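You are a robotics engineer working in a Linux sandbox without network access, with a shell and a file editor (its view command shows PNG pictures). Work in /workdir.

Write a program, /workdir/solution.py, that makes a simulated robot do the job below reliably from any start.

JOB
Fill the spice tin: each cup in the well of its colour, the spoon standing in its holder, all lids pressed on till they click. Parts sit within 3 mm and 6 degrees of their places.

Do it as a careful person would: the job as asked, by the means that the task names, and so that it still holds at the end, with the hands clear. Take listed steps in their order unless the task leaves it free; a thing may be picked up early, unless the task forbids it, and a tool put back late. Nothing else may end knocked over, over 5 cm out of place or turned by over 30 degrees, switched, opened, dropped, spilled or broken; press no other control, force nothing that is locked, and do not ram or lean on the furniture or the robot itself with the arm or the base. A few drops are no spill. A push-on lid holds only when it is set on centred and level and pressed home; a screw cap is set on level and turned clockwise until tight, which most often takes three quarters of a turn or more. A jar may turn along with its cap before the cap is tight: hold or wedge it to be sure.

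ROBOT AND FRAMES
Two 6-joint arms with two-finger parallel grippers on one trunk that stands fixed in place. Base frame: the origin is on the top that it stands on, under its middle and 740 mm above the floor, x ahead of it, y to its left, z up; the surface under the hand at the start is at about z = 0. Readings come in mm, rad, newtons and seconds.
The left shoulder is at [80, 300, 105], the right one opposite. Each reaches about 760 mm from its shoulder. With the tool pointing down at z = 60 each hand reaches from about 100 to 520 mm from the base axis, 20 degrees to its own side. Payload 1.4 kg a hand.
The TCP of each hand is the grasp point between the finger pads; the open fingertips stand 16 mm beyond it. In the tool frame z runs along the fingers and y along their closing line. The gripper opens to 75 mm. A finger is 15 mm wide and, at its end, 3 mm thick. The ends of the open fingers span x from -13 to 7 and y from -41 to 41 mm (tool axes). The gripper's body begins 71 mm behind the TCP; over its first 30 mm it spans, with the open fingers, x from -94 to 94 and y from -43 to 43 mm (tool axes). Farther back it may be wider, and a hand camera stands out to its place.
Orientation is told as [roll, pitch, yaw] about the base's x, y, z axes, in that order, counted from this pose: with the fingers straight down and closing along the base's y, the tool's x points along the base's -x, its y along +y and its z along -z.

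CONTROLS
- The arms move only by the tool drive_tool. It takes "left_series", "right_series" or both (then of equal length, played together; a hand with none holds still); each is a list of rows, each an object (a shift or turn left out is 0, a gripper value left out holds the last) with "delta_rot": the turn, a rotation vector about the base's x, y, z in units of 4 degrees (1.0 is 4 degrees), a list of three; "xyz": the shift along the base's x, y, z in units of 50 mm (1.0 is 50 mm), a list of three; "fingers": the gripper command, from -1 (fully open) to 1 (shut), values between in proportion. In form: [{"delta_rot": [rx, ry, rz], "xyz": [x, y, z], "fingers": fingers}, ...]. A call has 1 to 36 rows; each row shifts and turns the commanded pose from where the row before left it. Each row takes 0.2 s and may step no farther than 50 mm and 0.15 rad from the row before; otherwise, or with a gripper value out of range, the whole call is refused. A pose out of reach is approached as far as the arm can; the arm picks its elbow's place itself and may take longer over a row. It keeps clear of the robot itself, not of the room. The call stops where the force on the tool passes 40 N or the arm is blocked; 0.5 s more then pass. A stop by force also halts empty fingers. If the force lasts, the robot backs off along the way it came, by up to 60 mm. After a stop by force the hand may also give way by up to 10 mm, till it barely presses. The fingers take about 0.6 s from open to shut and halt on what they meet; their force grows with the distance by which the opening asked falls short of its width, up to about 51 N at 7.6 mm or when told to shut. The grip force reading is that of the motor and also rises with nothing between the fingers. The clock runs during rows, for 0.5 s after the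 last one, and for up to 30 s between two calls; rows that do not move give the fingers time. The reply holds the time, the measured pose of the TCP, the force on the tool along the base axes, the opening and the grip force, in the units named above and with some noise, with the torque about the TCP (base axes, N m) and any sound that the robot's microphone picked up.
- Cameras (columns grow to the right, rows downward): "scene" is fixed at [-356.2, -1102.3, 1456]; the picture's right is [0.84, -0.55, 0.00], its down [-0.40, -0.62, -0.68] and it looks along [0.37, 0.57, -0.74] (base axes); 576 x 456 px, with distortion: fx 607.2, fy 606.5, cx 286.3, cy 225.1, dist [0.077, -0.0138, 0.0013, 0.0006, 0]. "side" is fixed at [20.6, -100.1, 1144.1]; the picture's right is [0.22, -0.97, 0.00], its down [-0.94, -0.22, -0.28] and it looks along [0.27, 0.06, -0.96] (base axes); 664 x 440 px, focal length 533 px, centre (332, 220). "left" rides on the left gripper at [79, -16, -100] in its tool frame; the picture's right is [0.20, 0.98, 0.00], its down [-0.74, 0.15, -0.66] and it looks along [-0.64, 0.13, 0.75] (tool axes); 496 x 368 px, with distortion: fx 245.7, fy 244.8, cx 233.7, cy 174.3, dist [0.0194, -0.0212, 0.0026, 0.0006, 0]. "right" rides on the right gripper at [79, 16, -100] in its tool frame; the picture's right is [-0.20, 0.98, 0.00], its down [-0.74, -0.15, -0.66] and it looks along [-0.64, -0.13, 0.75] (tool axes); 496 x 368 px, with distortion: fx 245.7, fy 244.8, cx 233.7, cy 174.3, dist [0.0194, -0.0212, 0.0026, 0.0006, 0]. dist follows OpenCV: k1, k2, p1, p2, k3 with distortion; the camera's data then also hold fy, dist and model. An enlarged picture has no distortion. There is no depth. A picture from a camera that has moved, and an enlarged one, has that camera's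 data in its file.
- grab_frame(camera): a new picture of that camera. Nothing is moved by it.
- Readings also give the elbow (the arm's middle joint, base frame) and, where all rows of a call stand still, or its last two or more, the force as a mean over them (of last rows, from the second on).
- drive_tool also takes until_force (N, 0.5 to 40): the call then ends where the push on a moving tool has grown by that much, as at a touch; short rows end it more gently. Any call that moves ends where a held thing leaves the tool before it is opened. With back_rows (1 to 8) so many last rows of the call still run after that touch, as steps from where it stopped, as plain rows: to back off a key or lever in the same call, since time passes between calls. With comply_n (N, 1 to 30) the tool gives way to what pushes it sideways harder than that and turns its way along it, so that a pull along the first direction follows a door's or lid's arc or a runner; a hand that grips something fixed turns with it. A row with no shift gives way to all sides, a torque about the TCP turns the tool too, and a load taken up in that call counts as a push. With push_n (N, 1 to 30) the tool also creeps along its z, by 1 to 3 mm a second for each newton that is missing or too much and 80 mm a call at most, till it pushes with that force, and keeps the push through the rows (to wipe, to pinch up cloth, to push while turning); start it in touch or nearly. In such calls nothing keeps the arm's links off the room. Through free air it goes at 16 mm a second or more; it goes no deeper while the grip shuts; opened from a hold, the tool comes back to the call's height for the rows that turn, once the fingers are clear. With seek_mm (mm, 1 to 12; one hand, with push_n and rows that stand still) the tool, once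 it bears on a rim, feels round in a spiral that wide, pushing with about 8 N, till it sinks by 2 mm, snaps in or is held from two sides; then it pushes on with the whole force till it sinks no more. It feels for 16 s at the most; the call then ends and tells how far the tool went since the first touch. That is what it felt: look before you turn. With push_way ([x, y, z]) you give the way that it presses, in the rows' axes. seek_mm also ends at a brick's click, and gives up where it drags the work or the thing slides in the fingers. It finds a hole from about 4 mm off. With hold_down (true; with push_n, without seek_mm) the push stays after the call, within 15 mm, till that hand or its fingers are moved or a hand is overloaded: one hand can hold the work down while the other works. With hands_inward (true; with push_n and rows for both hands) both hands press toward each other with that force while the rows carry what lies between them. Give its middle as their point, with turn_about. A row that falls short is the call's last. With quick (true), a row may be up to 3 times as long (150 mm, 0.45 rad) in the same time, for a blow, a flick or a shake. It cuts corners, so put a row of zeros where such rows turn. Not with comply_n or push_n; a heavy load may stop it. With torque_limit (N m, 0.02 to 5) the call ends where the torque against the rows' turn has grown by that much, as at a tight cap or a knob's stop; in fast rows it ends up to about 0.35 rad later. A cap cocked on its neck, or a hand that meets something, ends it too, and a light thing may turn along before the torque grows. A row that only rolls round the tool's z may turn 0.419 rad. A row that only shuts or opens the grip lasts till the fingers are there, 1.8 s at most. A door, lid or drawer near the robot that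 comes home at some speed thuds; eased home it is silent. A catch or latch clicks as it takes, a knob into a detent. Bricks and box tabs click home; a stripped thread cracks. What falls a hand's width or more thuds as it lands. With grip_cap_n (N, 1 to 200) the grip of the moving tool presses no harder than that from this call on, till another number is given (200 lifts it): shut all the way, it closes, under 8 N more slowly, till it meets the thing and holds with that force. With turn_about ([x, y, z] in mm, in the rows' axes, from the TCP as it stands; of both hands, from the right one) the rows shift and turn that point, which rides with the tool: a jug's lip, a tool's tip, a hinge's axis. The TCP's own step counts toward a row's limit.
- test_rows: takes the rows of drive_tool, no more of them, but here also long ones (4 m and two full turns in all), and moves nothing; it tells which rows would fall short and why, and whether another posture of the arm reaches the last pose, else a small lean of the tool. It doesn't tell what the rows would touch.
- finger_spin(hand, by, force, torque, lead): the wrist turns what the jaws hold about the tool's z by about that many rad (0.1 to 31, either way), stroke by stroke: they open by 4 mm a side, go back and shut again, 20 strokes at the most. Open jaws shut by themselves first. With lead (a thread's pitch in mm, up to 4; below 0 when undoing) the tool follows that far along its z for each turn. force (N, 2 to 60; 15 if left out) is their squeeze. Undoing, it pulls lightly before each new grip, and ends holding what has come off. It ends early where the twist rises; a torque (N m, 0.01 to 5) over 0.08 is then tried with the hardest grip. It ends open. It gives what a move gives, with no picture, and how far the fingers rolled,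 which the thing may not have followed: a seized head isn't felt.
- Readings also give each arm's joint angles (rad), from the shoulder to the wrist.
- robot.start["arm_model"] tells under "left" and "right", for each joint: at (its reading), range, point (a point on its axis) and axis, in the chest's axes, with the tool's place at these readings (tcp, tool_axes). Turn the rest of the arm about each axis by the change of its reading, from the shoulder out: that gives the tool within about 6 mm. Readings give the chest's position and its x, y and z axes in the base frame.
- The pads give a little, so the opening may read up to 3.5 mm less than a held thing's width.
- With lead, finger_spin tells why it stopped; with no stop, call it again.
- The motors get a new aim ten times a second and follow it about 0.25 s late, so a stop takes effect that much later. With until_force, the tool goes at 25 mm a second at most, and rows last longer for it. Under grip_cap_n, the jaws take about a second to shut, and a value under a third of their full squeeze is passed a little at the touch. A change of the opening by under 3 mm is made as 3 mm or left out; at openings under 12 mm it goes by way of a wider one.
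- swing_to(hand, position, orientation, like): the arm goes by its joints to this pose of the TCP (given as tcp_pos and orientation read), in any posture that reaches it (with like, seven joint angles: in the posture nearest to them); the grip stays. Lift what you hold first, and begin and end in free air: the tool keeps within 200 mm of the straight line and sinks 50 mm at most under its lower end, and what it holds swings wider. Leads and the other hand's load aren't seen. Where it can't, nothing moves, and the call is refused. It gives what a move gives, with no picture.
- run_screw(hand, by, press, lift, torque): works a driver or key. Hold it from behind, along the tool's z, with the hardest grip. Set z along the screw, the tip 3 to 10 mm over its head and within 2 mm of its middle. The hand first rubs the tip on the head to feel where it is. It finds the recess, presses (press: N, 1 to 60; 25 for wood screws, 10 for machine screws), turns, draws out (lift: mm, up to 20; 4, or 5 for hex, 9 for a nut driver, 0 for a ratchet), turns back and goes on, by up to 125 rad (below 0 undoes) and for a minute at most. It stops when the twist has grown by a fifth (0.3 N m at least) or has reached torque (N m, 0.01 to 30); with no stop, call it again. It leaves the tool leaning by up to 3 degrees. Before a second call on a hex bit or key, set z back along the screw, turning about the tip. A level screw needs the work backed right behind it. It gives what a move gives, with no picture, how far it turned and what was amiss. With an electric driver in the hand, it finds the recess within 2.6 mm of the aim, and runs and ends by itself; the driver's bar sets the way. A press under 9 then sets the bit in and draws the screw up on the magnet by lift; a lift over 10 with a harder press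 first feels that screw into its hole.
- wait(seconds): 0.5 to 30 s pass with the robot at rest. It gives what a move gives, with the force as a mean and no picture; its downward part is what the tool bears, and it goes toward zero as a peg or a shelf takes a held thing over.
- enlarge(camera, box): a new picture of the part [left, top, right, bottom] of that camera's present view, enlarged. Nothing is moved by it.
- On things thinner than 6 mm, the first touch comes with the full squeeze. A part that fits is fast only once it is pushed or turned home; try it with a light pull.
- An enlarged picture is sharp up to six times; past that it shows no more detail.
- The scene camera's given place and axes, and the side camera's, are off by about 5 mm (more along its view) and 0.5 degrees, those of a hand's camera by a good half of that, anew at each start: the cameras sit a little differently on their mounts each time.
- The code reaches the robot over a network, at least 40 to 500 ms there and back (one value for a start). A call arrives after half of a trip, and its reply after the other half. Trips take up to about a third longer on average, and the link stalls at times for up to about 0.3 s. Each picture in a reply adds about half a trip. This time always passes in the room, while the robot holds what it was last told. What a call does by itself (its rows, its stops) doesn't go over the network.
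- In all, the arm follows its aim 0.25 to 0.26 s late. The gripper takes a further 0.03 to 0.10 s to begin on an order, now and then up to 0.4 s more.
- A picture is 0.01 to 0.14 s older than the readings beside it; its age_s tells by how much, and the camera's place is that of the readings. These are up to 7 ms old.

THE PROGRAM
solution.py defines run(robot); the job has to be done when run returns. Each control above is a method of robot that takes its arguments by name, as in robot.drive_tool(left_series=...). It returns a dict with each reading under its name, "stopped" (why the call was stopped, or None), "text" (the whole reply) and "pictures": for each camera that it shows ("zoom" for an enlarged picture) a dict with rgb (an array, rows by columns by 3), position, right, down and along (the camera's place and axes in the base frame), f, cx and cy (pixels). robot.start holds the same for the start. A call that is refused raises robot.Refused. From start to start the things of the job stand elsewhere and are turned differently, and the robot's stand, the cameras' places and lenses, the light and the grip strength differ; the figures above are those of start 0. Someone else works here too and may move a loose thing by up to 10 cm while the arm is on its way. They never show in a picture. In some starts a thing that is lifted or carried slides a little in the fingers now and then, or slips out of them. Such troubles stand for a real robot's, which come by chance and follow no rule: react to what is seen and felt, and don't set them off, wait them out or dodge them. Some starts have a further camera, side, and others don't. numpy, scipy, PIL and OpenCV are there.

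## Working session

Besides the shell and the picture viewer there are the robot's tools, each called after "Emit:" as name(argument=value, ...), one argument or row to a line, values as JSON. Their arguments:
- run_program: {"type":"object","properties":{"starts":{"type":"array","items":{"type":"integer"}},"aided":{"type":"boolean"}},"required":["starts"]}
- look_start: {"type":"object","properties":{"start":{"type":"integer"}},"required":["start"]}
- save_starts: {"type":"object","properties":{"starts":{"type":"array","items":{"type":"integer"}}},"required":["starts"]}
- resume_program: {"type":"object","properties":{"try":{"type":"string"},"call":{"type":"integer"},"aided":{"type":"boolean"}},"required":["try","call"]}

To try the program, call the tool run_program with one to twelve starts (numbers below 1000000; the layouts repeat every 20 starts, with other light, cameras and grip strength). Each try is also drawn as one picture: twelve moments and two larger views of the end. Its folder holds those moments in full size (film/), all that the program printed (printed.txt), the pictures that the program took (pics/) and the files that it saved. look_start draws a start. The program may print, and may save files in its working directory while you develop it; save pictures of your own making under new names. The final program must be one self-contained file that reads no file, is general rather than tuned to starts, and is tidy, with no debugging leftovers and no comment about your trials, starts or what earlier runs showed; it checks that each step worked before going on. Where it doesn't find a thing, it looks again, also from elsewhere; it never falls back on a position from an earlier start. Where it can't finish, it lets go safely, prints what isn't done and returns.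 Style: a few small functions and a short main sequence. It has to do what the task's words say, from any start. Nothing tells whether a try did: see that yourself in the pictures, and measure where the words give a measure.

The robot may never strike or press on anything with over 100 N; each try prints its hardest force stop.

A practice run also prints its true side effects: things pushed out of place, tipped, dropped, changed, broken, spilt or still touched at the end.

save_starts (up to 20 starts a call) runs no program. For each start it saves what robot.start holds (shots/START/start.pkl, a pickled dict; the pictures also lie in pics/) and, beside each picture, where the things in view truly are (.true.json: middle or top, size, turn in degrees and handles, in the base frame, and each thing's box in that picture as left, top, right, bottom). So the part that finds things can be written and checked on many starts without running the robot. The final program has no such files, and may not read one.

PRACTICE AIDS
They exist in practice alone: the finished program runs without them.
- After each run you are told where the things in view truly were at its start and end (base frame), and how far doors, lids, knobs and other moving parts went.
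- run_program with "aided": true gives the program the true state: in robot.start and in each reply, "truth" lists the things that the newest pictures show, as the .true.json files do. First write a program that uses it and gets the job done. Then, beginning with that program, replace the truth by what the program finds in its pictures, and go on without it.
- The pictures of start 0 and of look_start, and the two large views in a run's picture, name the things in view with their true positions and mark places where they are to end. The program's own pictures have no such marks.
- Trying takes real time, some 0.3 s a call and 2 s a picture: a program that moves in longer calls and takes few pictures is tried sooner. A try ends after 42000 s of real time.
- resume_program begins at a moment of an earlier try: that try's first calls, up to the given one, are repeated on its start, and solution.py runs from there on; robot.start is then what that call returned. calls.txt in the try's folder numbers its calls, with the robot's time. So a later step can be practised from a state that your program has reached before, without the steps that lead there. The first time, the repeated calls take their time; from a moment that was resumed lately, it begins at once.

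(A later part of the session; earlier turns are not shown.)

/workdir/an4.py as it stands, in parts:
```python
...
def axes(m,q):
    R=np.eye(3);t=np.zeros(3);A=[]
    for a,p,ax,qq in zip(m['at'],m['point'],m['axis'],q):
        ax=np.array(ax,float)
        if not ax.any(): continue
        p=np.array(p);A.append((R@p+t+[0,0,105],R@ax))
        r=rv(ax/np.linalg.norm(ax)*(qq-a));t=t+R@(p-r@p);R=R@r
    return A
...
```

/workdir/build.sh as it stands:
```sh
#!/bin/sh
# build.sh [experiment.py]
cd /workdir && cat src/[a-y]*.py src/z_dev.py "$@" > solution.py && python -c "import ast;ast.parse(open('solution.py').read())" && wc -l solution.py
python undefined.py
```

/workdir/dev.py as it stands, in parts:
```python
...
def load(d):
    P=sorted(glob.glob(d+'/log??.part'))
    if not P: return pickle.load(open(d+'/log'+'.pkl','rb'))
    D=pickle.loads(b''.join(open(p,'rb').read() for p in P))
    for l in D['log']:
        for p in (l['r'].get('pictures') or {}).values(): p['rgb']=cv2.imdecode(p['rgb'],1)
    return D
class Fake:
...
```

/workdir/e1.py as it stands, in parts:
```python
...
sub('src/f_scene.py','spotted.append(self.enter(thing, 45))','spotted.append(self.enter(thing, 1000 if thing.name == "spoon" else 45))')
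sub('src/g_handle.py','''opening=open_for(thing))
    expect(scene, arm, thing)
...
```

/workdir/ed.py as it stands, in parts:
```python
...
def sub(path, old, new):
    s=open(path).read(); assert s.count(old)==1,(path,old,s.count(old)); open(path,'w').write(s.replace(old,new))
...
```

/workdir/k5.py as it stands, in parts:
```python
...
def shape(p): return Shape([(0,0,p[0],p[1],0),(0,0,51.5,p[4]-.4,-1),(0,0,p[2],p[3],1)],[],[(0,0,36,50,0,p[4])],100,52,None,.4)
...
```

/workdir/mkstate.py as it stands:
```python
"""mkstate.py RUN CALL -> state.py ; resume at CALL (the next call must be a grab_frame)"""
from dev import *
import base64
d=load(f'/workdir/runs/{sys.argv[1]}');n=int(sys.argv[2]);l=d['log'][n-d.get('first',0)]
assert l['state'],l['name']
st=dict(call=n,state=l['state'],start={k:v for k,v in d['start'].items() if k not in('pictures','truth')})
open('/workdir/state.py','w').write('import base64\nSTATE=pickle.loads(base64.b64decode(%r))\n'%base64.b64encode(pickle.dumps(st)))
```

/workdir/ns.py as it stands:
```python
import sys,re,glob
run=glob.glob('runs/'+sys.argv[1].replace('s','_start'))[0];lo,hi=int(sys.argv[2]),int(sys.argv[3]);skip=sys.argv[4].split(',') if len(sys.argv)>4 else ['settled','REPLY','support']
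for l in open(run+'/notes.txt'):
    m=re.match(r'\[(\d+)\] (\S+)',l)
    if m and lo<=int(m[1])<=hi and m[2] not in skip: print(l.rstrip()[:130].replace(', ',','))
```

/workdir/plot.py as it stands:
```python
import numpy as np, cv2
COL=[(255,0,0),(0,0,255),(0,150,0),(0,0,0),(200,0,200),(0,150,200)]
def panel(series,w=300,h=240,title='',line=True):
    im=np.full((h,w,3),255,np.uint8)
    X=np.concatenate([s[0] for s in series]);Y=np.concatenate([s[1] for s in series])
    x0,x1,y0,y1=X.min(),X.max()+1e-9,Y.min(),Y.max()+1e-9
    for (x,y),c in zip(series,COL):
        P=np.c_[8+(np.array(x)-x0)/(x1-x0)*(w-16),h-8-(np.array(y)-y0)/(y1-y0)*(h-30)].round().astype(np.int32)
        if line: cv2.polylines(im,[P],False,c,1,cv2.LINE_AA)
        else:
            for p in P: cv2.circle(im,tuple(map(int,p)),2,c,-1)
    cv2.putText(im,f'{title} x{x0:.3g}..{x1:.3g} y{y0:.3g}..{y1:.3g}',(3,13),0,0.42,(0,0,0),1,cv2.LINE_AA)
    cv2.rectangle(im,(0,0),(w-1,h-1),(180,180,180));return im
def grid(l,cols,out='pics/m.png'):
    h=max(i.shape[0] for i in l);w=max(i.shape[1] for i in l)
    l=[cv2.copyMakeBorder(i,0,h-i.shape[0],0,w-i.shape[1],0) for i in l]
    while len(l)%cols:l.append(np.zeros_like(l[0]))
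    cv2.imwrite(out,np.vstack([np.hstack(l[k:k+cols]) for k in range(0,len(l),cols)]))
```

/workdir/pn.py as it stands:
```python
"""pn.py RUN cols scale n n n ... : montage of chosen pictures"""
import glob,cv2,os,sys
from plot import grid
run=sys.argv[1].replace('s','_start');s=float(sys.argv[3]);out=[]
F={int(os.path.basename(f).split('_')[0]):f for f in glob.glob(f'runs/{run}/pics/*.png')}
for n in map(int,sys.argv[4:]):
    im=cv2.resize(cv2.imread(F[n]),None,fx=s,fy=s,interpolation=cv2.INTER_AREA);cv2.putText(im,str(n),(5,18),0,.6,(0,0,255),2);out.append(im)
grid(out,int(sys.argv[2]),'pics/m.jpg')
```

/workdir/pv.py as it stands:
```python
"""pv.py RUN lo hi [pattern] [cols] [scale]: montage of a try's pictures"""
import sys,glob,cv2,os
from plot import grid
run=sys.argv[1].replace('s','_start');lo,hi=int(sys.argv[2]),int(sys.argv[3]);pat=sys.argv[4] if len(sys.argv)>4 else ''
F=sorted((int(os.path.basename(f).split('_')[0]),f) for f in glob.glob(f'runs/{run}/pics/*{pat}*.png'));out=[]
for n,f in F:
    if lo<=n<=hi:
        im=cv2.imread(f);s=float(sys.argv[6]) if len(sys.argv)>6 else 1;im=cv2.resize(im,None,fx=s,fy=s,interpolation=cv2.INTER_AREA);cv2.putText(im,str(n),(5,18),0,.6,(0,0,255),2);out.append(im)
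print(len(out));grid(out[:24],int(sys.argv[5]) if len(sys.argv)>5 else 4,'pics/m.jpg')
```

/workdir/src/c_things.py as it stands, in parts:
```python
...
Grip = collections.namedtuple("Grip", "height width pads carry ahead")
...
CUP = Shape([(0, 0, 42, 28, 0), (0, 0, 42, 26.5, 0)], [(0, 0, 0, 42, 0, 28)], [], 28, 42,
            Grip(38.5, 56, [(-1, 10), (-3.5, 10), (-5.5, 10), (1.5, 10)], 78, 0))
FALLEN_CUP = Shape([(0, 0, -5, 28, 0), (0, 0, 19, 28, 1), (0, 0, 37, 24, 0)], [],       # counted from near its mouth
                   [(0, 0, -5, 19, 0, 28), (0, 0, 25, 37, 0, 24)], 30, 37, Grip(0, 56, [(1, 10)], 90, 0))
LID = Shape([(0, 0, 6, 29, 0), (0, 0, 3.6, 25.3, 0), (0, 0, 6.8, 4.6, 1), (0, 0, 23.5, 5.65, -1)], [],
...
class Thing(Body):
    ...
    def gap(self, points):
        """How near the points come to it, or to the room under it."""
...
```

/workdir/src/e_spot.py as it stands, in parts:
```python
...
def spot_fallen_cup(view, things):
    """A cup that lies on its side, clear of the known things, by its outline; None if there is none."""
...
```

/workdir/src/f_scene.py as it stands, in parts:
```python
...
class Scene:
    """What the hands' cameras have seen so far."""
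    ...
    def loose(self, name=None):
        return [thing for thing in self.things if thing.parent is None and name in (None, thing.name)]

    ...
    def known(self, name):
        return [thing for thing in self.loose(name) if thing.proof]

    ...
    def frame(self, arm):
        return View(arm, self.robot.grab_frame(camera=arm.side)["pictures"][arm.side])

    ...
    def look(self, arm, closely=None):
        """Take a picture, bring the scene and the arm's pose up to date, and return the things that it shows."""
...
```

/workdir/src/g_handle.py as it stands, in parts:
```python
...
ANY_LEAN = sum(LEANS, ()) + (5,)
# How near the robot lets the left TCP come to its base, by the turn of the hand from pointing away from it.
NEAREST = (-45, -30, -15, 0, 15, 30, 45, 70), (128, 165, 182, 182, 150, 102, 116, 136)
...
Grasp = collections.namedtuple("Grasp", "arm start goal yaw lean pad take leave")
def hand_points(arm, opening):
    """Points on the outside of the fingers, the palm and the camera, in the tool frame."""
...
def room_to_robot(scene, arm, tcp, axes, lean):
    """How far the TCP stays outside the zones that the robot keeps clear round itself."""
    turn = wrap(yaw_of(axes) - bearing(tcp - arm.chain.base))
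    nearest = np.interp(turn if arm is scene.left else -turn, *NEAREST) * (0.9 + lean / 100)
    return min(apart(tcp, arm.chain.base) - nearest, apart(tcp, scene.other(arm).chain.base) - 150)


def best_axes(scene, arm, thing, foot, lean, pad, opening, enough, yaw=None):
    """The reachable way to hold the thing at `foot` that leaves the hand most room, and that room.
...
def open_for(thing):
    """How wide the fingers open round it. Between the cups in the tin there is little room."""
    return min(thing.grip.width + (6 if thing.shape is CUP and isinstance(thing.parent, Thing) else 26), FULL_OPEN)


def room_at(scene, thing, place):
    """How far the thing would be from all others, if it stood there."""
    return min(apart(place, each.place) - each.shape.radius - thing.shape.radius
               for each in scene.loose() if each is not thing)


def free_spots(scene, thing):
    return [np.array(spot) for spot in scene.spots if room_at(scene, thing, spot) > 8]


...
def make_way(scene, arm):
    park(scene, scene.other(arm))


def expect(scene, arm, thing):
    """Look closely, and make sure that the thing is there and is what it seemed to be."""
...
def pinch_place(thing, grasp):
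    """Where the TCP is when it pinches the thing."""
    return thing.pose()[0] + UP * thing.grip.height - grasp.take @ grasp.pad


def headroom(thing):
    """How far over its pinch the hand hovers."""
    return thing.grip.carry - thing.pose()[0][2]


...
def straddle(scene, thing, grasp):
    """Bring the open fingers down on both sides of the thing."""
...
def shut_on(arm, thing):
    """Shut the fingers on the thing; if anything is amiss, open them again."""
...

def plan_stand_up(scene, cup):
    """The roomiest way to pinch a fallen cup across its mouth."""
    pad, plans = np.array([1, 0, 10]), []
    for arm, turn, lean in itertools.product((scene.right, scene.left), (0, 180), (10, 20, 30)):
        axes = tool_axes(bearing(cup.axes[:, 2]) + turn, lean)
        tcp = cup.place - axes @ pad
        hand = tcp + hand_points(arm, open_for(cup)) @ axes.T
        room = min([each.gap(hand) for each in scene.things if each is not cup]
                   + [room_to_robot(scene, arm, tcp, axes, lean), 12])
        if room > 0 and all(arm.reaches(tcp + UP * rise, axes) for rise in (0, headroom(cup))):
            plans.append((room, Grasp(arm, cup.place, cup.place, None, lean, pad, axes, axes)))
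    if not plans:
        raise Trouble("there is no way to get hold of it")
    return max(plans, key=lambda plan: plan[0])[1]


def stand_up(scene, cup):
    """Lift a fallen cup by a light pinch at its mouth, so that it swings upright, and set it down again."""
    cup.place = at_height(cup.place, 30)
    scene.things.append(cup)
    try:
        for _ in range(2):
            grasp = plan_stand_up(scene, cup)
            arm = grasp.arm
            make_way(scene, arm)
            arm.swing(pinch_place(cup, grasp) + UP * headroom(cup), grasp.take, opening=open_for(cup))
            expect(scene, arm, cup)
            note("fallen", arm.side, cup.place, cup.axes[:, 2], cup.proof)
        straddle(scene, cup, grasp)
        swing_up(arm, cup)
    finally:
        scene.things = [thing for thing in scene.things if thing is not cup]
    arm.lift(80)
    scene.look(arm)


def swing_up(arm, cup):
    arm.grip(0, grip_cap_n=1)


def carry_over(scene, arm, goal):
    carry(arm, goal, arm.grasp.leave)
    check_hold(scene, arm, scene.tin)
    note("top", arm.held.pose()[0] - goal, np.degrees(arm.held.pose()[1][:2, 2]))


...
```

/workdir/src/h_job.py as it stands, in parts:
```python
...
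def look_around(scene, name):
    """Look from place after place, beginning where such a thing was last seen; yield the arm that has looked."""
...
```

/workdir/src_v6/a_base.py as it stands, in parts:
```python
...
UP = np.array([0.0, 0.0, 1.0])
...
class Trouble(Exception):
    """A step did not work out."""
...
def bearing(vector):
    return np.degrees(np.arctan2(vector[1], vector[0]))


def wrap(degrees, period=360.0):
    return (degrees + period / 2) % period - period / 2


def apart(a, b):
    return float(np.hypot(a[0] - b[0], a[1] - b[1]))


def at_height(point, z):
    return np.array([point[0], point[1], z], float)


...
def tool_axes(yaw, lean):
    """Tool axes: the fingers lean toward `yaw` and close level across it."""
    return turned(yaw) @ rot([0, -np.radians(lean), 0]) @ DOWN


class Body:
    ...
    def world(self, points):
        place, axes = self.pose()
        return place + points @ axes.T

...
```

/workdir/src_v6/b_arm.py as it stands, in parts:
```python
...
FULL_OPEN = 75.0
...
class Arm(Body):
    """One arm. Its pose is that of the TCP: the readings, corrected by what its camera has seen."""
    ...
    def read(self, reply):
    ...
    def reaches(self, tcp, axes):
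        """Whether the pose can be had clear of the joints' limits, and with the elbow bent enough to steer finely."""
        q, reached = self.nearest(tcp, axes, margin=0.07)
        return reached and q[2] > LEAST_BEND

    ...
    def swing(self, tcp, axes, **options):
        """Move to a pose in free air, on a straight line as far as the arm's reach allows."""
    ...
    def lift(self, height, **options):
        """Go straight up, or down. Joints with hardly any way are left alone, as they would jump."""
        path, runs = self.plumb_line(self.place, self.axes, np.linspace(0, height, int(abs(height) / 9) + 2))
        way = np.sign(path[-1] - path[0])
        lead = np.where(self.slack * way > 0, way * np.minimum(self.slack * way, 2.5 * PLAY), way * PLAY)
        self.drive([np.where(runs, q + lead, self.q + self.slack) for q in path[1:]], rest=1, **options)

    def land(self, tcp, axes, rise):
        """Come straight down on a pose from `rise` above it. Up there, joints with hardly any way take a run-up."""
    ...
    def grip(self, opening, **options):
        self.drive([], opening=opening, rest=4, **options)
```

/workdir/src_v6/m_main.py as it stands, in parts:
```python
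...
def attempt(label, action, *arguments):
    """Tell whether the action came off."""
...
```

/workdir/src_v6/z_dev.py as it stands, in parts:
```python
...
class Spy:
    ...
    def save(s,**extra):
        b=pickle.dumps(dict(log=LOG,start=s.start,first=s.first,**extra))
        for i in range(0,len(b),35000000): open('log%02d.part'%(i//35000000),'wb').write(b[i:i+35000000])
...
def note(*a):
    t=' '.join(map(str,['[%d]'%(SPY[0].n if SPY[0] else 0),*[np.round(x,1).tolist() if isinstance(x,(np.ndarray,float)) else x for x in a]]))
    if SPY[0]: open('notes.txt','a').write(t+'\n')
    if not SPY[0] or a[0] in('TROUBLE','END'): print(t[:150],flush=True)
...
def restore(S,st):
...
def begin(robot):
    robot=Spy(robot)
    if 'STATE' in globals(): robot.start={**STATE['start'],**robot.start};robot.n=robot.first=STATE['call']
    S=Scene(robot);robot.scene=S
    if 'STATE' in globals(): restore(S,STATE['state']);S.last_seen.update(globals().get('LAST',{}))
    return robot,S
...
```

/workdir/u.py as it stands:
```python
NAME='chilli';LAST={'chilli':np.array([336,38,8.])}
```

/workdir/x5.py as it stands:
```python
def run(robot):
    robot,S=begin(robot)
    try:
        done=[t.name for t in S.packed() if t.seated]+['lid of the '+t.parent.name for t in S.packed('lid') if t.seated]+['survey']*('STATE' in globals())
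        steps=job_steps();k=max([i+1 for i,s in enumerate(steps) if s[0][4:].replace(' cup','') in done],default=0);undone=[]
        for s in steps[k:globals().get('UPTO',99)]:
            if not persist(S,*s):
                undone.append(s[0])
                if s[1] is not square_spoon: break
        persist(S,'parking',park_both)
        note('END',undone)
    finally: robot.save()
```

```bash
cd /workdir && python - <<'E'
from ed import between,sub
import re
p='src/g_handle.py';s=open(p).read()
a=s.index('def plan_stand_up');b=s.index('def carry_over')
s=s[:a]+'''def plan_stand_up(scene, cup):
    """How a hand can pinch a fallen cup across its mouth, and hold it foot down over a free spot."""
    pad = np.array([1, 0, 10])
    spots = sorted(free_spots(scene, cup), key=lambda spot: apart(spot, cup.place) / 8 - min(room_at(scene, cup, spot), 30))
    for lean, arm, way in itertools.product((15, 5, 25, -5, -15), (scene.right, scene.left), (1, -1)):
        take = tool_axes(bearing(way * cup.axes[:, 2]), lean + way * TIPPING / 2)
        tcp = cup.place - take @ pad
        hand = tcp + hand_points(arm, open_for(cup)) @ take.T
        room = min([each.gap(hand) for each in scene.things if each is not cup]
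                   + [hand[:, 2].min() - 10, room_to_robot(scene, arm, tcp, take, lean + way * TIPPING / 2)])
        if room > 0 and all(arm.reaches(tcp + UP * rise, take) for rise in (0, headroom(cup))):
            for spot in spots[:40]:
                leave, room = best_axes(scene, arm, cup, spot + 46 * UP, lean - way * TIPPING / 2, pad, FULL_OPEN, 30)
                if room > 15:
                    return Grasp(arm, cup.place, spot + 46 * UP, None, lean, pad, take, leave)
    raise Trouble("there is no way to get hold of it")


def stand_up(scene, cup):
    """Lift a fallen cup, and tip it so far that it lands on its foot when it is let go."""
    cup.place = at_height(cup.place, 30)
    scene.things.append(cup)
    try:
        for _ in range(2):
            grasp = plan_stand_up(scene, cup)
            arm = grasp.arm
            make_way(scene, arm)
            arm.swing(pinch_place(cup, grasp) + UP * headroom(cup), grasp.take, opening=open_for(cup))
            expect(scene, arm, cup)
            note("fallen", arm.side, cup.place, cup.axes[:, 2], cup.proof, grasp.lean, grasp.goal)
        straddle(scene, cup, grasp)
        shut_on(arm, cup)
    finally:
        scene.things = [thing for thing in scene.things if thing is not cup]
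    try:
        arm.lift(80)
        arm.swing(grasp.goal - grasp.leave @ grasp.pad + 60 * UP, grasp.leave)
        arm.land(grasp.goal - grasp.leave @ grasp.pad, grasp.leave, 60)
    finally:
        arm.grip(FULL_OPEN)
    arm.lift(60)
    scene.look(arm)


'''+s[b:]
s=s.replace('''# How near the robot lets''','''TIPPING = 56                                     # degrees by which a fallen cup is turned, to land upright
# How near the robot lets''',1)
open(p,'w').write(s)
E
cat t75.py | head -30; cat dev.py | head -30; cat t31.py | head -20
```

```text
from t74 import *
def one(i):
    d=D[i];v,th=prep(d);t=time.time();c,s=spot_fallen_cup(v,th);t=time.time()-t
    e=min(apart(c.world(UP*16),x) for x in d['all']) if c else 999
    _,f=spot_fallen_cup(v,th+[Thing('x',CUP,x) for x in d['all']])
    return '%d:%.2f%s/%.2f'%(i,s,'' if e<22 else 'X',f),t
with Pool(2) as p: R=p.map(one,range(len(D)));print(*[r[0] for r in R],np.mean([r[1] for r in R]))
import pickle,glob,json,sys,time
for _f in sorted(glob.glob('/workdir/src/[a-y]*.py')): exec(compile(open(_f).read(),_f,'exec'))
from plot import grid
def load(d):
    P=sorted(glob.glob(d+'/log??.part'))
    if not P: return pickle.load(open(d+'/log'+'.pkl','rb'))
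    D=pickle.loads(b''.join(open(p,'rb').read() for p in P))
    for l in D['log']:
        for p in (l['r'].get('pictures') or {}).values(): p['rgb']=cv2.imdecode(p['rgb'],1)
    return D
class Fake:
    def __init__(s,start): s.start=start
def frames(run,tag=None):
    """yield (arms, side, picture, entry) along a Spy log"""
    d=load(f'/workdir/runs/{run}');F=Fake(d['start']);A={s:Arm(F,s) for s in('left','right')}
    for l in d['log']:
        r=l['r']
        if 'left_tcp_pos' in r:
            for a in A.values(): a.read(r)
        if r.get('pictures') and (tag is None or l['tag']==tag): yield A,l['kw']['camera'],list(r['pictures'].values())[0],l
def overlay(view,things,s=2,gamma=.7,others=()):
    im=cv2.resize((255*view.rgb**gamma).astype(np.uint8)[...,::-1],None,fx=s,fy=s,interpolation=cv2.INTER_CUBIC)
    for t in things:
        P,_=open_edges(view,t,list(things)+list(others))
        for u in view.pixels(P): cv2.circle(im,(int(round((u[0]+.5)*s-.5)),int(round((u[1]+.5)*s-.5))),1 if s>2 else 0,(0,255,0),-1)
    cs,_=cv2.findContours(cv2.resize(view.free,None,fx=s,fy=s).astype(np.uint8),cv2.RETR_LIST,cv2.CHAIN_APPROX_SIMPLE);cv2.drawContours(im,cs,-1,(255,0,255),1)
    return im
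def truth(n):
    T=[]
    for c in ('scene','side','left','right'):
from dev import *
exec(open('src/z_dev.py').read())
def state_at(run,call):
    d=load('runs/'+run.replace('s','_start'));L=d['log'];S=Scene(Fake(d['start']))
    i=max(k for k in range(call) if L[k]['state'])
    r=[l['r'] for l in L[:i+1] if 'left_tcp_pos' in l['r']][-1]
    for a in(S.left,S.right): a.read(r)
    restore(S,L[i]['state']);return S,d,i
if __name__=='__main__':
    S,d,i=state_at('039s41',635);print(i)
    for t in S.loose(): print(t.name,t.place,t.proof,apart(t.place,S.tin.place))
    print([(u['name'],u['centre'],u.get('tilt')) for u in d['log'][i]['r']['truth'] if u['centre'][2]<24 or 'tin' in u['name']])
    grid([list(d['log'][k]['r']['pictures'].values())[0]['rgb'][...,::-1] for k in(i,i+1)],2,'pics/m.jpg')
```

```bash
cd /workdir && cat > t80.py <<'E'
from t31 import *
import os
from multiprocessing import Pool
if not os.path.exists('st80.pkl'):
    out=[]
    for run in ('055s430','055s432','055s433','055s436','055s437'):
        d=load('runs/'+run.replace('s','_start'));L=d['log']
        for call in(190,260,360):
            i=max(k for k in range(call) if L[k]['state'] and all(not isinstance(t[3],tuple) for t in L[k]['state']['things']))
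            r=[l['r'] for l in L[:i+1] if 'left_tcp_pos' in l['r']][-1]
            out.append(({k:v for k,v in d['start'].items() if k!='pictures'},{k:v for k,v in r.items() if k!='pictures'},L[i]['state']))
    pickle.dump(out,open('st80.pkl','wb'))
ST=pickle.load(open('st80.pkl','rb'))
def scene(k):
    st,r,state=ST[k];S=Scene(Fake(st))
    for a in(S.left,S.right): a.read(r)
    restore(S,state);return S
def one(k):
    rng=np.random.default_rng(k);S=scene(k);cups=[t for t in S.loose() if t.shape is CUP];res=[]
    if not cups: return res
    c=cups[rng.integers(len(cups))];S.things.remove(c)
    while len(res)<4:
        p=c.place+rng.random()*(S.tin.place-c.place)+rng.normal(0,35,3)
        cup=Thing('fallen cup',FALLEN_CUP,at_height(p,30),tool_axes(rng.uniform(0,360),85))
        if min(apart(cup.world(16*UP),t.place)-t.shape.radius for t in S.loose())<28: continue
        S.things.append(cup);t=time.time()
        try: g=plan_stand_up(S,cup);r=g.lean
        except Trouble: r=None
        S.things.remove(cup);res.append((r,round(time.time()-t,1)))
    return res
if __name__=='__main__':
    with Pool(2) as p: R=sum(p.map(one,range(len(ST))),[])
    print(collections.Counter(r[0] for r in R),max(r[1] for r in R),np.median([r[1] for r in R]))
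E
time python t80.py
```

```text
Counter({15: 35, None: 13, 25: 4, 5: 2, -5: 1, -15: 1}) 0.5 0.0
real	0m11.198s
user	0m11.633s
sys	0m1.198s
```

```bash
cd /workdir && cat > x12.py <<'E'
def tc(arm):
    T=[t for t in arm.robot.grab_frame(camera=arm.side)['truth'] if t['name']==NAME+' cup']
    return T and (T[0]['centre'],T[0]['tilt'])
_grip=Arm.grip
def grip(arm,opening,**k):
    note('TROUBLE','before grip',opening,arm.place,tc(arm));_grip(arm,opening,**k);note('TROUBLE','after',arm.width,tc(arm))
Arm.grip=grip
def run(robot):
    robot,S=begin(robot)
    try:
        for arm in look_around(S,NAME):
            cup=spot_fallen_cup(S.frame(arm),S.loose())
            if cup: attempt('a fallen cup',stand_up,S,cup);break
        note('END',[t.place for t in S.known(NAME)])
    finally: robot.save()
E
./build.sh state.py u.py x12.py
```

```text
1779 solution.py
```

Emit:
resume_program(
  try="036_start64",
  call=356,
  aided=true,
)

```text
start 64: the program ran to its end; ended at 663 s after 25 calls; force stops 0; side effects: none; picture: runs/058_start64/film.png
truly, at the start (base frame, mm): round spice tin middle [361.0, -272.0, 25.0], turned -89.0 degrees; little brass spoon middle [447.0, 208.0, 30.0], turned -88.0 degrees; mustard cup middle [250.0, -76.0, 25.0], turned -88.0 degrees; masoor cup middle [246.0, 16.0, 25.0], turned -88.0 degrees; turmeric cup middle [242.0, 108.0, 25.0], turned -88.0 degrees; fennel cup middle [239.0, 200.0, 25.0], turned -88.0 degrees; cumin cup middle [354.0, -72.0, 25.0], turned -88.0 degrees; chilli cup middle [350.0, 20.0, 25.0], turned -88.0 degrees; urad cup middle [346.0, 112.0, 25.0], turned -88.0 degrees; clear cup lid middle [343.0, 204.0, 16.0], turned -88.0 degrees; clear cup lid middle [458.0,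 -68.0, 16.0], turned -88.0 degrees; clear cup lid middle [454.0, 24.0, 16.0], turned -88.0 degrees; clear cup lid middle [450.0, 116.0, 16.0], turned -88.0 degrees; clear cup lid middle [240.0, -447.0, 16.0], turned -89.0 degrees; clear cup lid middle [344.0, -445.0, 16.0], turned -89.0 degrees; clear cup lid middle [448.0, -442.0, 16.0], turned -89.0 degrees
truly, at the end (base frame, mm): round spice tin middle [361.0, -272.0, 25.0], turned -89.0 degrees; little brass spoon middle [444.0, -270.0, 38.0], turned -174.0 degrees; mustard cup middle [361.0, -207.0, 32.0], turned -12.0 degrees; masoor cup middle [246.0, 16.0, 25.0], turned -88.0 degrees; turmeric cup middle [360.0, -271.0, 25.0], turned -127.0 degrees; fennel cup middle [239.0, 200.0, 25.0], turned -88.0 degrees; cumin cup middle [358.0, -67.0, 25.0], turned -90.0 degrees; chilli cup middle [333.0, 40.0, 32.0], turned -153.0 degrees; urad cup middle [414.0, -301.0, 25.0], turned -162.0 degrees; clear cup lid middle [343.0, 204.0, 16.0], turned -88.0 degrees; clear cup lid middle [458.0, -67.0, 16.0], turned -88.0 degrees; clear cup lid middle [454.0, 24.0, 16.0], turned -88.0 degrees; clear cup lid middle [450.0, 116.0, 16.0], turned -88.0 degrees; clear cup lid middle [240.0, -447.0, 16.0], turned -89.0 degrees; clear cup lid middle [344.0, -445.0, 16.0], turned -89.0 degrees; clear cup lid middle [448.0, -442.0, 16.0], turned -89.0 degrees
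[375] TROUBLE before grip 0 [333.3, 55.4, 38.2] ([336.0, 38.0, 32.0], 90)
[377] TROUBLE after 54.7 ([336.0, 38.0, 32.0], 90)
[379] TROUBLE before grip 75.0 [332.4, 56.7, 116.5] ([334.0, 40.0, 109.0], 89)
[381] TROUBLE after 74.8 ([333.0, 40.0, 32.0], 89)
[381] TROUBLE a fallen cup: the left hand cannot reach [347. 108. 120.]
[381] END []
```

```bash
cd /workdir && python - <<'E'
from ed import sub
sub('src/g_handle.py','''        arm.lift(80)
        arm.swing(grasp.goal - grasp.leave @ grasp.pad + 60 * UP, grasp.leave)
        arm.land(grasp.goal - grasp.leave @ grasp.pad, grasp.leave, 60)
''','''        arm.lift(headroom(cup))
        cup.place, tcp = grasp.goal, grasp.goal - grasp.leave @ grasp.pad
        arm.swing(tcp + UP * headroom(cup), grasp.leave)
        arm.land(tcp, grasp.leave, headroom(cup))
''')
sub('src/g_handle.py','''    arm.lift(60)
    scene.look(arm)''','''    arm.lift(headroom(cup))
    scene.look(arm)''')
sub('src/c_things.py','Grip(0, 56, [(1, 10)], 90, 0)','Grip(0, 56, [(1, 10)], 108, 0)')
E
python t80.py; ./build.sh state.py u.py x12.py
```

```text
Counter({15: 29, None: 16, 25: 7, 5: 3, -5: 1}) 1.6 0.0
1780 solution.py
```

Emit:
resume_program(
  try="036_start64",
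  call=356,
  aided=true,
)

```text
start 64: the program ran to its end; ended at 692 s after 41 calls; force stops 0; side effects: none; picture: runs/059_start64/film.png
truly, at the start (base frame, mm): round spice tin middle [361.0, -272.0, 25.0], turned -89.0 degrees; little brass spoon middle [447.0, 208.0, 30.0], turned -88.0 degrees; mustard cup middle [250.0, -76.0, 25.0], turned -88.0 degrees; masoor cup middle [246.0, 16.0, 25.0], turned -88.0 degrees; turmeric cup middle [242.0, 108.0, 25.0], turned -88.0 degrees; fennel cup middle [239.0, 200.0, 25.0], turned -88.0 degrees; cumin cup middle [354.0, -72.0, 25.0], turned -88.0 degrees; chilli cup middle [350.0, 20.0, 25.0], turned -88.0 degrees; urad cup middle [346.0, 112.0, 25.0], turned -88.0 degrees; clear cup lid middle [343.0, 204.0, 16.0], turned -88.0 degrees; clear cup lid middle [458.0, -68.0, 16.0], turned -88.0 degrees; clear cup lid middle [454.0, 24.0, 16.0], turned -88.0 degrees; clear cup lid middle [450.0, 116.0, 16.0], turned -88.0 degrees; clear cup lid middle [240.0, -447.0, 16.0], turned -89.0 degrees; clear cup lid middle [344.0, -445.0, 16.0], turned -89.0 degrees; clear cup lid middle [448.0, -442.0, 16.0], turned -89.0 degrees
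truly, at the end (base frame, mm): round spice tin middle [361.0, -272.0, 25.0], turned -89.0 degrees; little brass spoon middle [444.0, -270.0, 38.0], turned -174.0 degrees; mustard cup middle [361.0, -207.0, 32.0], turned -12.0 degrees; masoor cup middle [246.0, 16.0, 25.0], turned -88.0 degrees; turmeric cup middle [360.0, -271.0, 25.0], turned -127.0 degrees; fennel cup middle [239.0, 200.0, 25.0], turned -88.0 degrees; cumin cup middle [358.0, -67.0, 25.0], turned -90.0 degrees; chilli cup middle [305.0, 73.0, 25.0], turned -71.0 degrees; urad cup middle [414.0, -301.0, 25.0], turned -162.0 degrees; clear cup lid middle [343.0, 204.0, 16.0], turned -88.0 degrees; clear cup lid middle [458.0, -67.0, 16.0], turned -88.0 degrees; clear cup lid middle [454.0, 24.0, 16.0], turned -88.0 degrees; clear cup lid middle [450.0, 116.0, 16.0], turned -88.0 degrees; clear cup lid middle [240.0, -447.0, 16.0], turned -89.0 degrees; clear cup lid middle [344.0, -445.0, 16.0], turned -89.0 degrees; clear cup lid middle [448.0, -442.0, 16.0], turned -89.0 degrees
[387] TROUBLE before grip 0 [333.2, 56.6, 36.5] ([336.0, 38.0, 32.0], 90)
[389] TROUBLE after 55.4 ([338.0, 38.0, 32.0], 90)
[393] TROUBLE before grip 75.0 [295.6, 107.2, 58.6] ([296.0, 95.0, 40.0], 35)
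[395] TROUBLE after 75.1 ([305.0, 73.0, 25.0], 0)
[397] END [array([305.62546264,  77.544404  ,   4.        ])]
```

```bash
cd /workdir && cat > t81.py <<'E'
from t80 import *
def why(S,cup):
    pad=np.array([1,0,10]);out=[]
    for arm,way in itertools.product((S.right,S.left),(1,-1)):
        s=''
        for lean in(-15,-5,5,15,25):
            take=tool_axes(bearing(way*cup.axes[:,2]),lean+way*TIPPING/2);tcp=cup.place-take@pad
            hand=tcp+hand_points(arm,75)@take.T
            g=min(e.gap(hand) for e in S.things if e is not cup)
            s+=' '+('R' if not arm.reaches(tcp,take) else 'r' if not arm.reaches(tcp+UP*headroom(cup),take) else 'B' if room_to_robot(S,arm,tcp,take,lean+way*TIPPING/2)<0 else 'F' if hand[:,2].min()<10 else '%d'%g)
        out.append('%s%+d t%4d:%s'%(arm.side[0],way,wrap(bearing(way*cup.axes[:,2])-bearing(cup.place-arm.chain.base)),s))
    return out
for k in range(len(ST)):
    rng=np.random.default_rng(k);S=scene(k);cups=[t for t in S.loose() if t.shape is CUP];n=0
    if not cups: continue
    c=cups[rng.integers(len(cups))];S.things.remove(c)
    while n<4:
        p=c.place+rng.random()*(S.tin.place-c.place)+rng.normal(0,35,3)
        cup=Thing('fallen cup',FALLEN_CUP,at_height(p,30),tool_axes(rng.uniform(0,360),85))
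        if min(apart(cup.world(16*UP),t.place)-t.shape.radius for t in S.loose())<28: continue
        S.things.append(cup);n+=1
        try: plan_stand_up(S,cup)
        except Trouble: print(cup.place[:2].round(),' | '.join(o for o in why(S,cup) if o.count('R')<5))
        S.things.remove(cup)
E
python t81.py
```

```text
[297. 204.] l-1 t  -1: R R r -10 -7
[301. 100.] r+1 t  75: r r -8 -8 -8 | r-1 t-104: -9 -9 -9 r r | l-1 t  -5: R R R r -9
[281.  72.] r+1 t   9: -13 -13 -13 -13 -12 | l-1 t -65: R r r -13 -13
[287.  64.] r+1 t  67: -4 -3 -2 0 -2 | r-1 t-112: -2 -2 -2 -1 0 | l-1 t  -8: R R R r 0
[376. -72.] r-1 t -53: R R R r r
[389. -30.] r-1 t -28: R R R R r
[281. 122.] r+1 t   9: r -3 -5 -8 -13 | l+1 t 110: -1 R R R R | l-1 t -69: r r r -9 -7
[288. 130.] r+1 t  34: r -9 -11 -12 -12 | l-1 t -47: R R r r -12
[376.  82.] l-1 t  -9: R R R R r
[247. 131.] r+1 t -17: r -1 -3 -4 -8 | l+1 t  90: 0 -1 -3 R R | l-1 t -89: -10 -10 -9 -6 -6
[200. 133.] r+1 t   9: 1 0 -2 -4 -8 | l-1 t -48: r r r -9 -7
[351. 104.] r+1 t  78: R r r r r | r-1 t-101: r r r r r | l-1 t -13: R R R r r
[374.  29.] l+1 t-106: r r R R R | l-1 t  73: R R r r r
[320.  -5.] r-1 t -60: R R R r r | l-1 t  37: R R R R r
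[407.  39.] l+1 t -60: r -11 -12 -12 -12 | l-1 t 119: -12 -13 -13 -13 r
[408. -68.] r+1 t  35: -9 -8 -7 -7 -6
```

```bash
cd /workdir && python - <<'E'
from ed import sub
sub('src/g_handle.py','(15, 5, 25, -5, -15)','(15, 5, 25, -5, 33, -15)')
sub('src/c_things.py','Grip(0, 56, [(1, 10)], 108, 0)','Grip(0, 56, [(1, 10)], 102, 0)')
E
python t80.py; python - <<'E'
from dev import *
for run,calls in(('036_start61',(179,183)),('036_start60',(239,)),('036_start73',(478,))):
    L=load('runs/'+run)['log']
    for c in calls:
        l=L[c-1];print(run,c,l['name'],[(t[0],t[3]) for t in l['state']['things'] if t[3] is not None],[(t['name'],t['centre'],t['tilt']) for t in l['r']['truth'] if t.get('tilt',0)>20])
E
```

```text
Counter({15: 30, None: 10, 25: 8, 5: 3, 33: 3, -5: 1, -15: 1}) 0.8 0.0
036_start61 179 grab_frame [('spoon', 6)] [('turmeric cup', [280.0, -50.0, 32.0], 79)]
036_start61 183 grab_frame [('spoon', 6)] [('turmeric cup', [280.0, -50.0, 32.0], 79)]
036_start60 239 grab_frame [('turmeric', 0), ('spoon', 0)] [('turmeric cup', [227.0, -112.0, 28.0], 79)]
036_start73 478 grab_frame [('spoon', 1), ('turmeric', 1), ('mustard', 1), ('chilli', 1)] [('cumin cup', [181.0, -199.0, 28.0], 90), ('urad cup', [347.0, -141.0, 32.0], 79)]
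```

```bash
cd /workdir && echo "UPTO=4;LAST={'turmeric':np.array([300,-30,80.])}" > u.py && python mkstate.py 036_start61 178 && ./build.sh state.py u.py x5.py
```

```text
1777 solution.py
```

Emit:
resume_program(
  try="036_start61",
  call=178,
  aided=true,
)

```text
start 61: the program ran to its end; ended at 782 s after 193 calls; force stops 0; side effects: none; picture: runs/060_start61/film.png
truly, at the start (base frame, mm): round spice tin middle [345.0, -199.0, 25.0], turned -89.0 degrees; little brass spoon middle [412.0, 263.0, 30.0], turned -89.0 degrees; mustard cup middle [207.0, -16.0, 25.0], turned -89.0 degrees; masoor cup middle [206.0, 76.0, 25.0], turned -89.0 degrees; turmeric cup middle [205.0, 168.0, 25.0], turned -89.0 degrees; fennel cup middle [203.0, 260.0, 25.0], turned -89.0 degrees; cumin cup middle [311.0, -14.0, 25.0], turned -89.0 degrees; chilli cup middle [310.0, 78.0, 25.0], turned -89.0 degrees; urad cup middle [309.0, 170.0, 25.0], turned -89.0 degrees; clear cup lid middle [307.0, 262.0, 16.0], turned -89.0 degrees; clear cup lid middle [415.0, -13.0, 16.0], turned -89.0 degrees; clear cup lid middle [414.0, 79.0, 16.0], turned -89.0 degrees; clear cup lid middle [413.0, 171.0, 16.0], turned -89.0 degrees; clear cup lid middle [197.0, -387.0, 16.0], turned -92.0 degrees; clear cup lid middle [301.0, -391.0, 16.0], turned -92.0 degrees; clear cup lid middle [405.0, -394.0, 16.0], turned -92.0 degrees
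truly, at the end (base frame, mm): round spice tin middle [345.0, -199.0, 25.0], turned -89.0 degrees; little brass spoon middle [426.0, -198.0, 38.0], turned -90.0 degrees; mustard cup middle [204.0, -15.0, 25.0], turned -88.0 degrees; masoor cup middle [206.0, 76.0, 25.0], turned -89.0 degrees; turmeric cup middle [345.0, -200.0, 25.0], turned 167.0 degrees; fennel cup middle [203.0, 260.0, 25.0], turned -89.0 degrees; cumin cup middle [323.0, -9.0, 25.0], turned -80.0 degrees; chilli cup middle [310.0, 78.0, 25.0], turned -89.0 degrees; urad cup middle [309.0, 170.0, 25.0], turned -89.0 degrees; clear cup lid middle [307.0, 261.0, 16.0], turned -89.0 degrees; clear cup lid middle [416.0, -13.0, 16.0], turned -89.0 degrees; clear cup lid middle [414.0, 79.0, 16.0], turned -89.0 degrees; clear cup lid middle [413.0, 171.0, 16.0], turned -89.0 degrees; clear cup lid middle [197.0, -387.0, 16.0], turned -92.0 degrees; clear cup lid middle [301.0, -391.0, 16.0], turned -92.0 degrees; clear cup lid middle [405.0, -394.0, 16.0], turned -92.0 degrees
[207] TROUBLE the turmeric cup: the turmeric is not to be seen
[334] TROUBLE the turmeric cup: the turmeric is not to be seen
[340] TROUBLE the turmeric cup: the turmeric is not to be seen
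[371] END []
```

```bash
cd /workdir && python ns.py 060s61 200 372 settled,REPLY,support,mouth,over,down,gripped,lifted | cut -c1-110
```

```text
[200] turned 14.5 TRUE yaw -1 tilt 1 at [81.0,-0.4] z13 tin [345.0,-199.0] -89
[201] twisted -0.4 [82.8,0.2,55.8]
[204] squared [-0.1,-1.8,0.0] TRUE yaw -1 tilt 0 at [80.0,-0.4] z12 tin [345.0,-199.0] -89
[204] DONE squaring the spoon
[204] fetch turmeric [248.5,-44.7,4.0] 10
[207] TROUBLE the turmeric cup: the turmeric is not to be seen
[209] search turmeric [248.5,-44.7,135.0]
[212] search turmeric [248.5,-44.7,135.0]
[214] search turmeric [280.0,-29.9,135.0]
[217] search turmeric [240.0,-84.9,135.0]
[219] search turmeric [290.0,-39.9,135.0]
[221] search turmeric [221.8,-80.9,135.0]
[224] search turmeric [226.9,-5.2,135.0]
[227] search turmeric [260.0,20.1,135.0]
[230] search turmeric [250.0,30.1,135.0]
[233] search turmeric [310.0,-149.9,135.0]
[235] search turmeric [190.0,85.1,135.0]
[237] search turmeric [240.0,-194.9,135.0]
[240] search turmeric [180.0,95.1,135.0]
[242] search turmeric [320.0,110.1,135.0]
[245] search turmeric [340.0,-209.9,135.0]
[248] search turmeric [290.0,170.1,135.0]
[251] search turmeric [310.0,-259.9,135.0]
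[253] search turmeric [260.0,-274.9,135.0]
[256] search turmeric [360.0,200.1,135.0]
[258] search turmeric [220.0,235.1,135.0]
[261] search turmeric [340.0,-319.9,135.0]
[263] search turmeric [330.0,-339.9,135.0]
[266] search turmeric [330.0,260.1,135.0]
[269] search turmeric [220.0,-364.9,135.0]
[272] search turmeric [340.0,280.1,135.0]
[274] search turmeric [260.0,325.1,135.0]
[277] search turmeric [360.0,-399.9,135.0]
[279] search turmeric [290.0,-429.9,135.0]
[281] search turmeric [310.0,340.1,135.0]
[283] search turmeric [340.0,390.1,135.0]
[285] search turmeric [240.0,405.1,135.0]
[288] search turmeric [320.0,-489.9,135.0]
[290] search turmeric [180.0,-504.9,135.0]
[293] search turmeric [310.0,450.1,135.0]
[296] search turmeric [250.0,-569.9,135.0]
[298] search turmeric [280.0,-629.9,135.0]
[300] search turmeric [248.5,-44.7,135.0]
[304] search turmeric [248.5,-44.7,135.0]
[309] fallen right [272.5,-51.1,30.0] [1.0,0.2,-0.2] 0.7 15 [180.0,-180.0,46.0]
[312] fallen right [285.5,-51.3,30.0] [1.0,0.1,-0.2] 1.4 15 [180.0,-180.0,46.0]
[331] fetch turmeric [290.2,-52.1,4.0] 10
[334] TROUBLE the turmeric cup: the turmeric is not to be seen
[334] fetch turmeric [207.3,-177.2,4.0] 10
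[337] hover turmeric [3.1,0.4,-0.0] 10 [-0.0,-0.0,4.7]
[340] TROUBLE the turmeric cup: the turmeric is not to be seen
[341] fetch turmeric [130.5,-157.5,4.0] 10
[344] hover turmeric [9.3,4.6,-0.0] 10 [-0.0,-0.0,3.6]
[360] top [0.3,-2.1,75.7] [-0.9,-0.3]
[366] sunk [0.6,-0.5,0.1] [-0.4,-1.0] [0.5,-0.4,5.6] TRUE [-0.0,-1.0] z4 t1
[370] seated turmeric [1.3,-0.5,-0.7] 0.9 TRUE [-0.0,-1.0] z4 t0
[370] DONE the turmeric cup
[371] DONE parking
[371] END []
```

```bash
cd /workdir && echo "UPTO=8;LAST={'cumin':np.array([215,-170,80.])}" > u.py && python mkstate.py 036_start73 477 && ./build.sh state.py u.py x5.py
```

```text
1777 solution.py
```

Emit:
resume_program(
  try="036_start73",
  call=477,
  aided=true,
)

```text
start 73: the program ran to its end; ended at 1130 s after 145 calls; force stops 0; side effects: none; picture: runs/061_start73/film.png
truly, at the start (base frame, mm): round spice tin middle [359.0, -201.0, 25.0], turned -79.0 degrees; little brass spoon middle [456.0, 272.0, 30.0], turned -90.0 degrees; mustard cup middle [245.0, -3.0, 25.0], turned -90.0 degrees; masoor cup middle [246.0, 89.0, 25.0], turned -90.0 degrees; turmeric cup middle [247.0, 181.0, 25.0], turned -90.0 degrees; fennel cup middle [248.0, 273.0, 25.0], turned -90.0 degrees; cumin cup middle [349.0, -4.0, 25.0], turned -90.0 degrees; chilli cup middle [350.0, 88.0, 25.0], turned -90.0 degrees; urad cup middle [351.0, 180.0, 25.0], turned -90.0 degrees; clear cup lid middle [352.0, 272.0, 16.0], turned -90.0 degrees; clear cup lid middle [453.0, -4.0, 16.0], turned -90.0 degrees; clear cup lid middle [454.0, 88.0, 16.0], turned -90.0 degrees; clear cup lid middle [455.0, 180.0, 16.0], turned -90.0 degrees; clear cup lid middle [241.0, -400.0, 16.0], turned -87.0 degrees;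 clear cup lid middle [345.0, -395.0, 16.0], turned -87.0 degrees; clear cup lid middle [449.0, -389.0, 16.0], turned -87.0 degrees
truly, at the end (base frame, mm): round spice tin middle [360.0, -202.0, 25.0], turned -79.0 degrees; little brass spoon middle [442.0, -187.0, 38.0], turned -27.0 degrees; mustard cup middle [405.0, -162.0, 25.0], turned -87.0 degrees; masoor cup middle [246.0, 89.0, 25.0], turned -90.0 degrees; turmeric cup middle [360.0, -203.0, 25.0], turned -72.0 degrees; fennel cup middle [248.0, 273.0, 25.0], turned -90.0 degrees; cumin cup middle [312.0, -242.0, 25.0], turned 145.0 degrees; chilli cup middle [372.0, -261.0, 25.0], turned 153.0 degrees; urad cup middle [347.0, -141.0, 32.0], turned 36.0 degrees; clear cup lid middle [352.0, 272.0, 16.0], turned -90.0 degrees; clear cup lid middle [453.0, -4.0, 16.0], turned -90.0 degrees; clear cup lid middle [454.0, 88.0, 16.0], turned -90.0 degrees; clear cup lid middle [455.0, 180.0, 16.0], turned -90.0 degrees; clear cup lid middle [241.0, -400.0, 16.0], turned -87.0 degrees; clear cup lid middle [345.0, -395.0, 16.0], turned -87.0 degrees; clear cup lid middle [449.0, -389.0, 16.0], turned -87.0 degrees
[622] END []
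```

```bash
cd /workdir && python ns.py 061s73 470 630 settled,REPLY,support,mouth,gripped,lifted,search | cut -c1-120; python pv.py 2>&1 | tail -1; grep -n "" runs/056_start503/calls.txt | sed -n '235,300p' | awk '{print $1,$4}' | tr '\n' ' '
```

```text
[567] fallen right [170.2,-178.2,30.0] [0.7,-0.7,0.0] 0.7 15 [301.0,1.0,50.0]
[570] fallen right [168.8,-176.1,30.0] [0.7,-0.7,-0.1] 1.2 15 [301.0,1.0,50.0]
[573] over fallen cup [-4.8,2.4,24.4] 7.0
[577] over fallen cup [0.1,1.4,16.9] 6.1
[578] down [0.3,1.7,-0.3]
[586] fetch cumin [291.9,-14.0,4.0] 10
[589] hover cumin [-8.2,-5.1,0.0] 10 [0.0,0.0,-1.6]
[592] over cumin [-1.5,-0.5,16.8] -1.8
[593] down [-3.2,-0.3,0.3]
[601] top [1.1,1.6,78.2] [-0.0,-2.0]
[617] sunk [-0.9,-0.3,0.2] [-0.1,-0.2] [0.3,-1.0,5.3] TRUE [-54.8,-30.1] z4 t0
[621] seated cumin [-0.5,-0.2,0.1] 0.5 TRUE [-54.8,-30.1] z4 t0
[621] DONE the cumin cup
[622] DONE parking
[622] END []
IndexError: list index out of range
235:235 drive_tool 236:236 drive_tool 237:237 drive_tool 238:238 drive_tool 239:239 grab_frame 240:240 enlarge 241:241 drive_tool 242:242 drive_tool 243:243 drive_tool 244:244 drive_tool 245:245 drive_tool 246:246 drive_tool 247:247 drive_tool 248:248 drive_tool 249:249 grab_frame 250:250 enlarge 251:251 drive_tool 252:252 drive_tool 253:253 grab_frame 254:254 enlarge 255:255 drive_tool 256:256 grab_frame 257:257 enlarge 258:258 drive_tool 259:259 drive_tool 260:260 grab_frame 261:261 enlarge 262:262 drive_tool 263:263 grab_frame 264:264 enlarge 265:265 drive_tool 266:266 grab_frame 267:267 enlarge 268:268 drive_tool 269:269 drive_tool 270:270 grab_frame 271:271 enlarge 272:272 drive_tool 273:273 drive_tool 274:274 grab_frame 275:275 enlarge 276:276 drive_tool 277:277 grab_frame 278:278 drive_tool 279:279 grab_frame 280:280 enlarge 281:281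 drive_tool 282:282 drive_tool 283:283 drive_tool 284:284 drive_tool 285:285 drive_tool 286:286 drive_tool 287:287 drive_tool 288:288 grab_frame 289:289 enlarge 290:290 drive_tool 291:291 grab_frame 292:292 enlarge 293:293 drive_tool 294:294 drive_tool 295:295 grab_frame 296:296 enlarge 297:297 drive_tool 298:298 drive_tool 299:299 grab_frame 300:300 enlarge 
```

```bash
cd /workdir && ls runs/056_start503/pics/*.png | sed 's/.*\///;s/.png//' | awk -F_ '$1>=330 && $1<=400 {printf "%s%s ",$1,substr($2,1,1)}'
```

```text
331r 332z 334r 335z 338r 339z 343l 344z 346l 347z 350l 351z 353l 355l 359l 360z 364r 365z 367r 368z 371r 372z 375r 376z 380r 381z 383r 387r 389r 390z 392r 393z 395r 396z 400r 
```

```bash
cd /workdir && ls runs/056_start503/pics/*.png | sed 's/.*\///;s/.png//' | awk -F_ '$1>400 && $1<=470 {printf "%s%s ",$1,substr($2,1,1)}'; python pn.py 056s503 4 0.8 387 389 390 392 393 395 396 400
```

```text
401z 407r 408z 410r 411z 413r 414z 421r 422z 424r 426r 428r 430r 432r 434r 436r 438r 442l 445r 447r 449r 451r 455l 458r 461l 464r 466r 468r 
```

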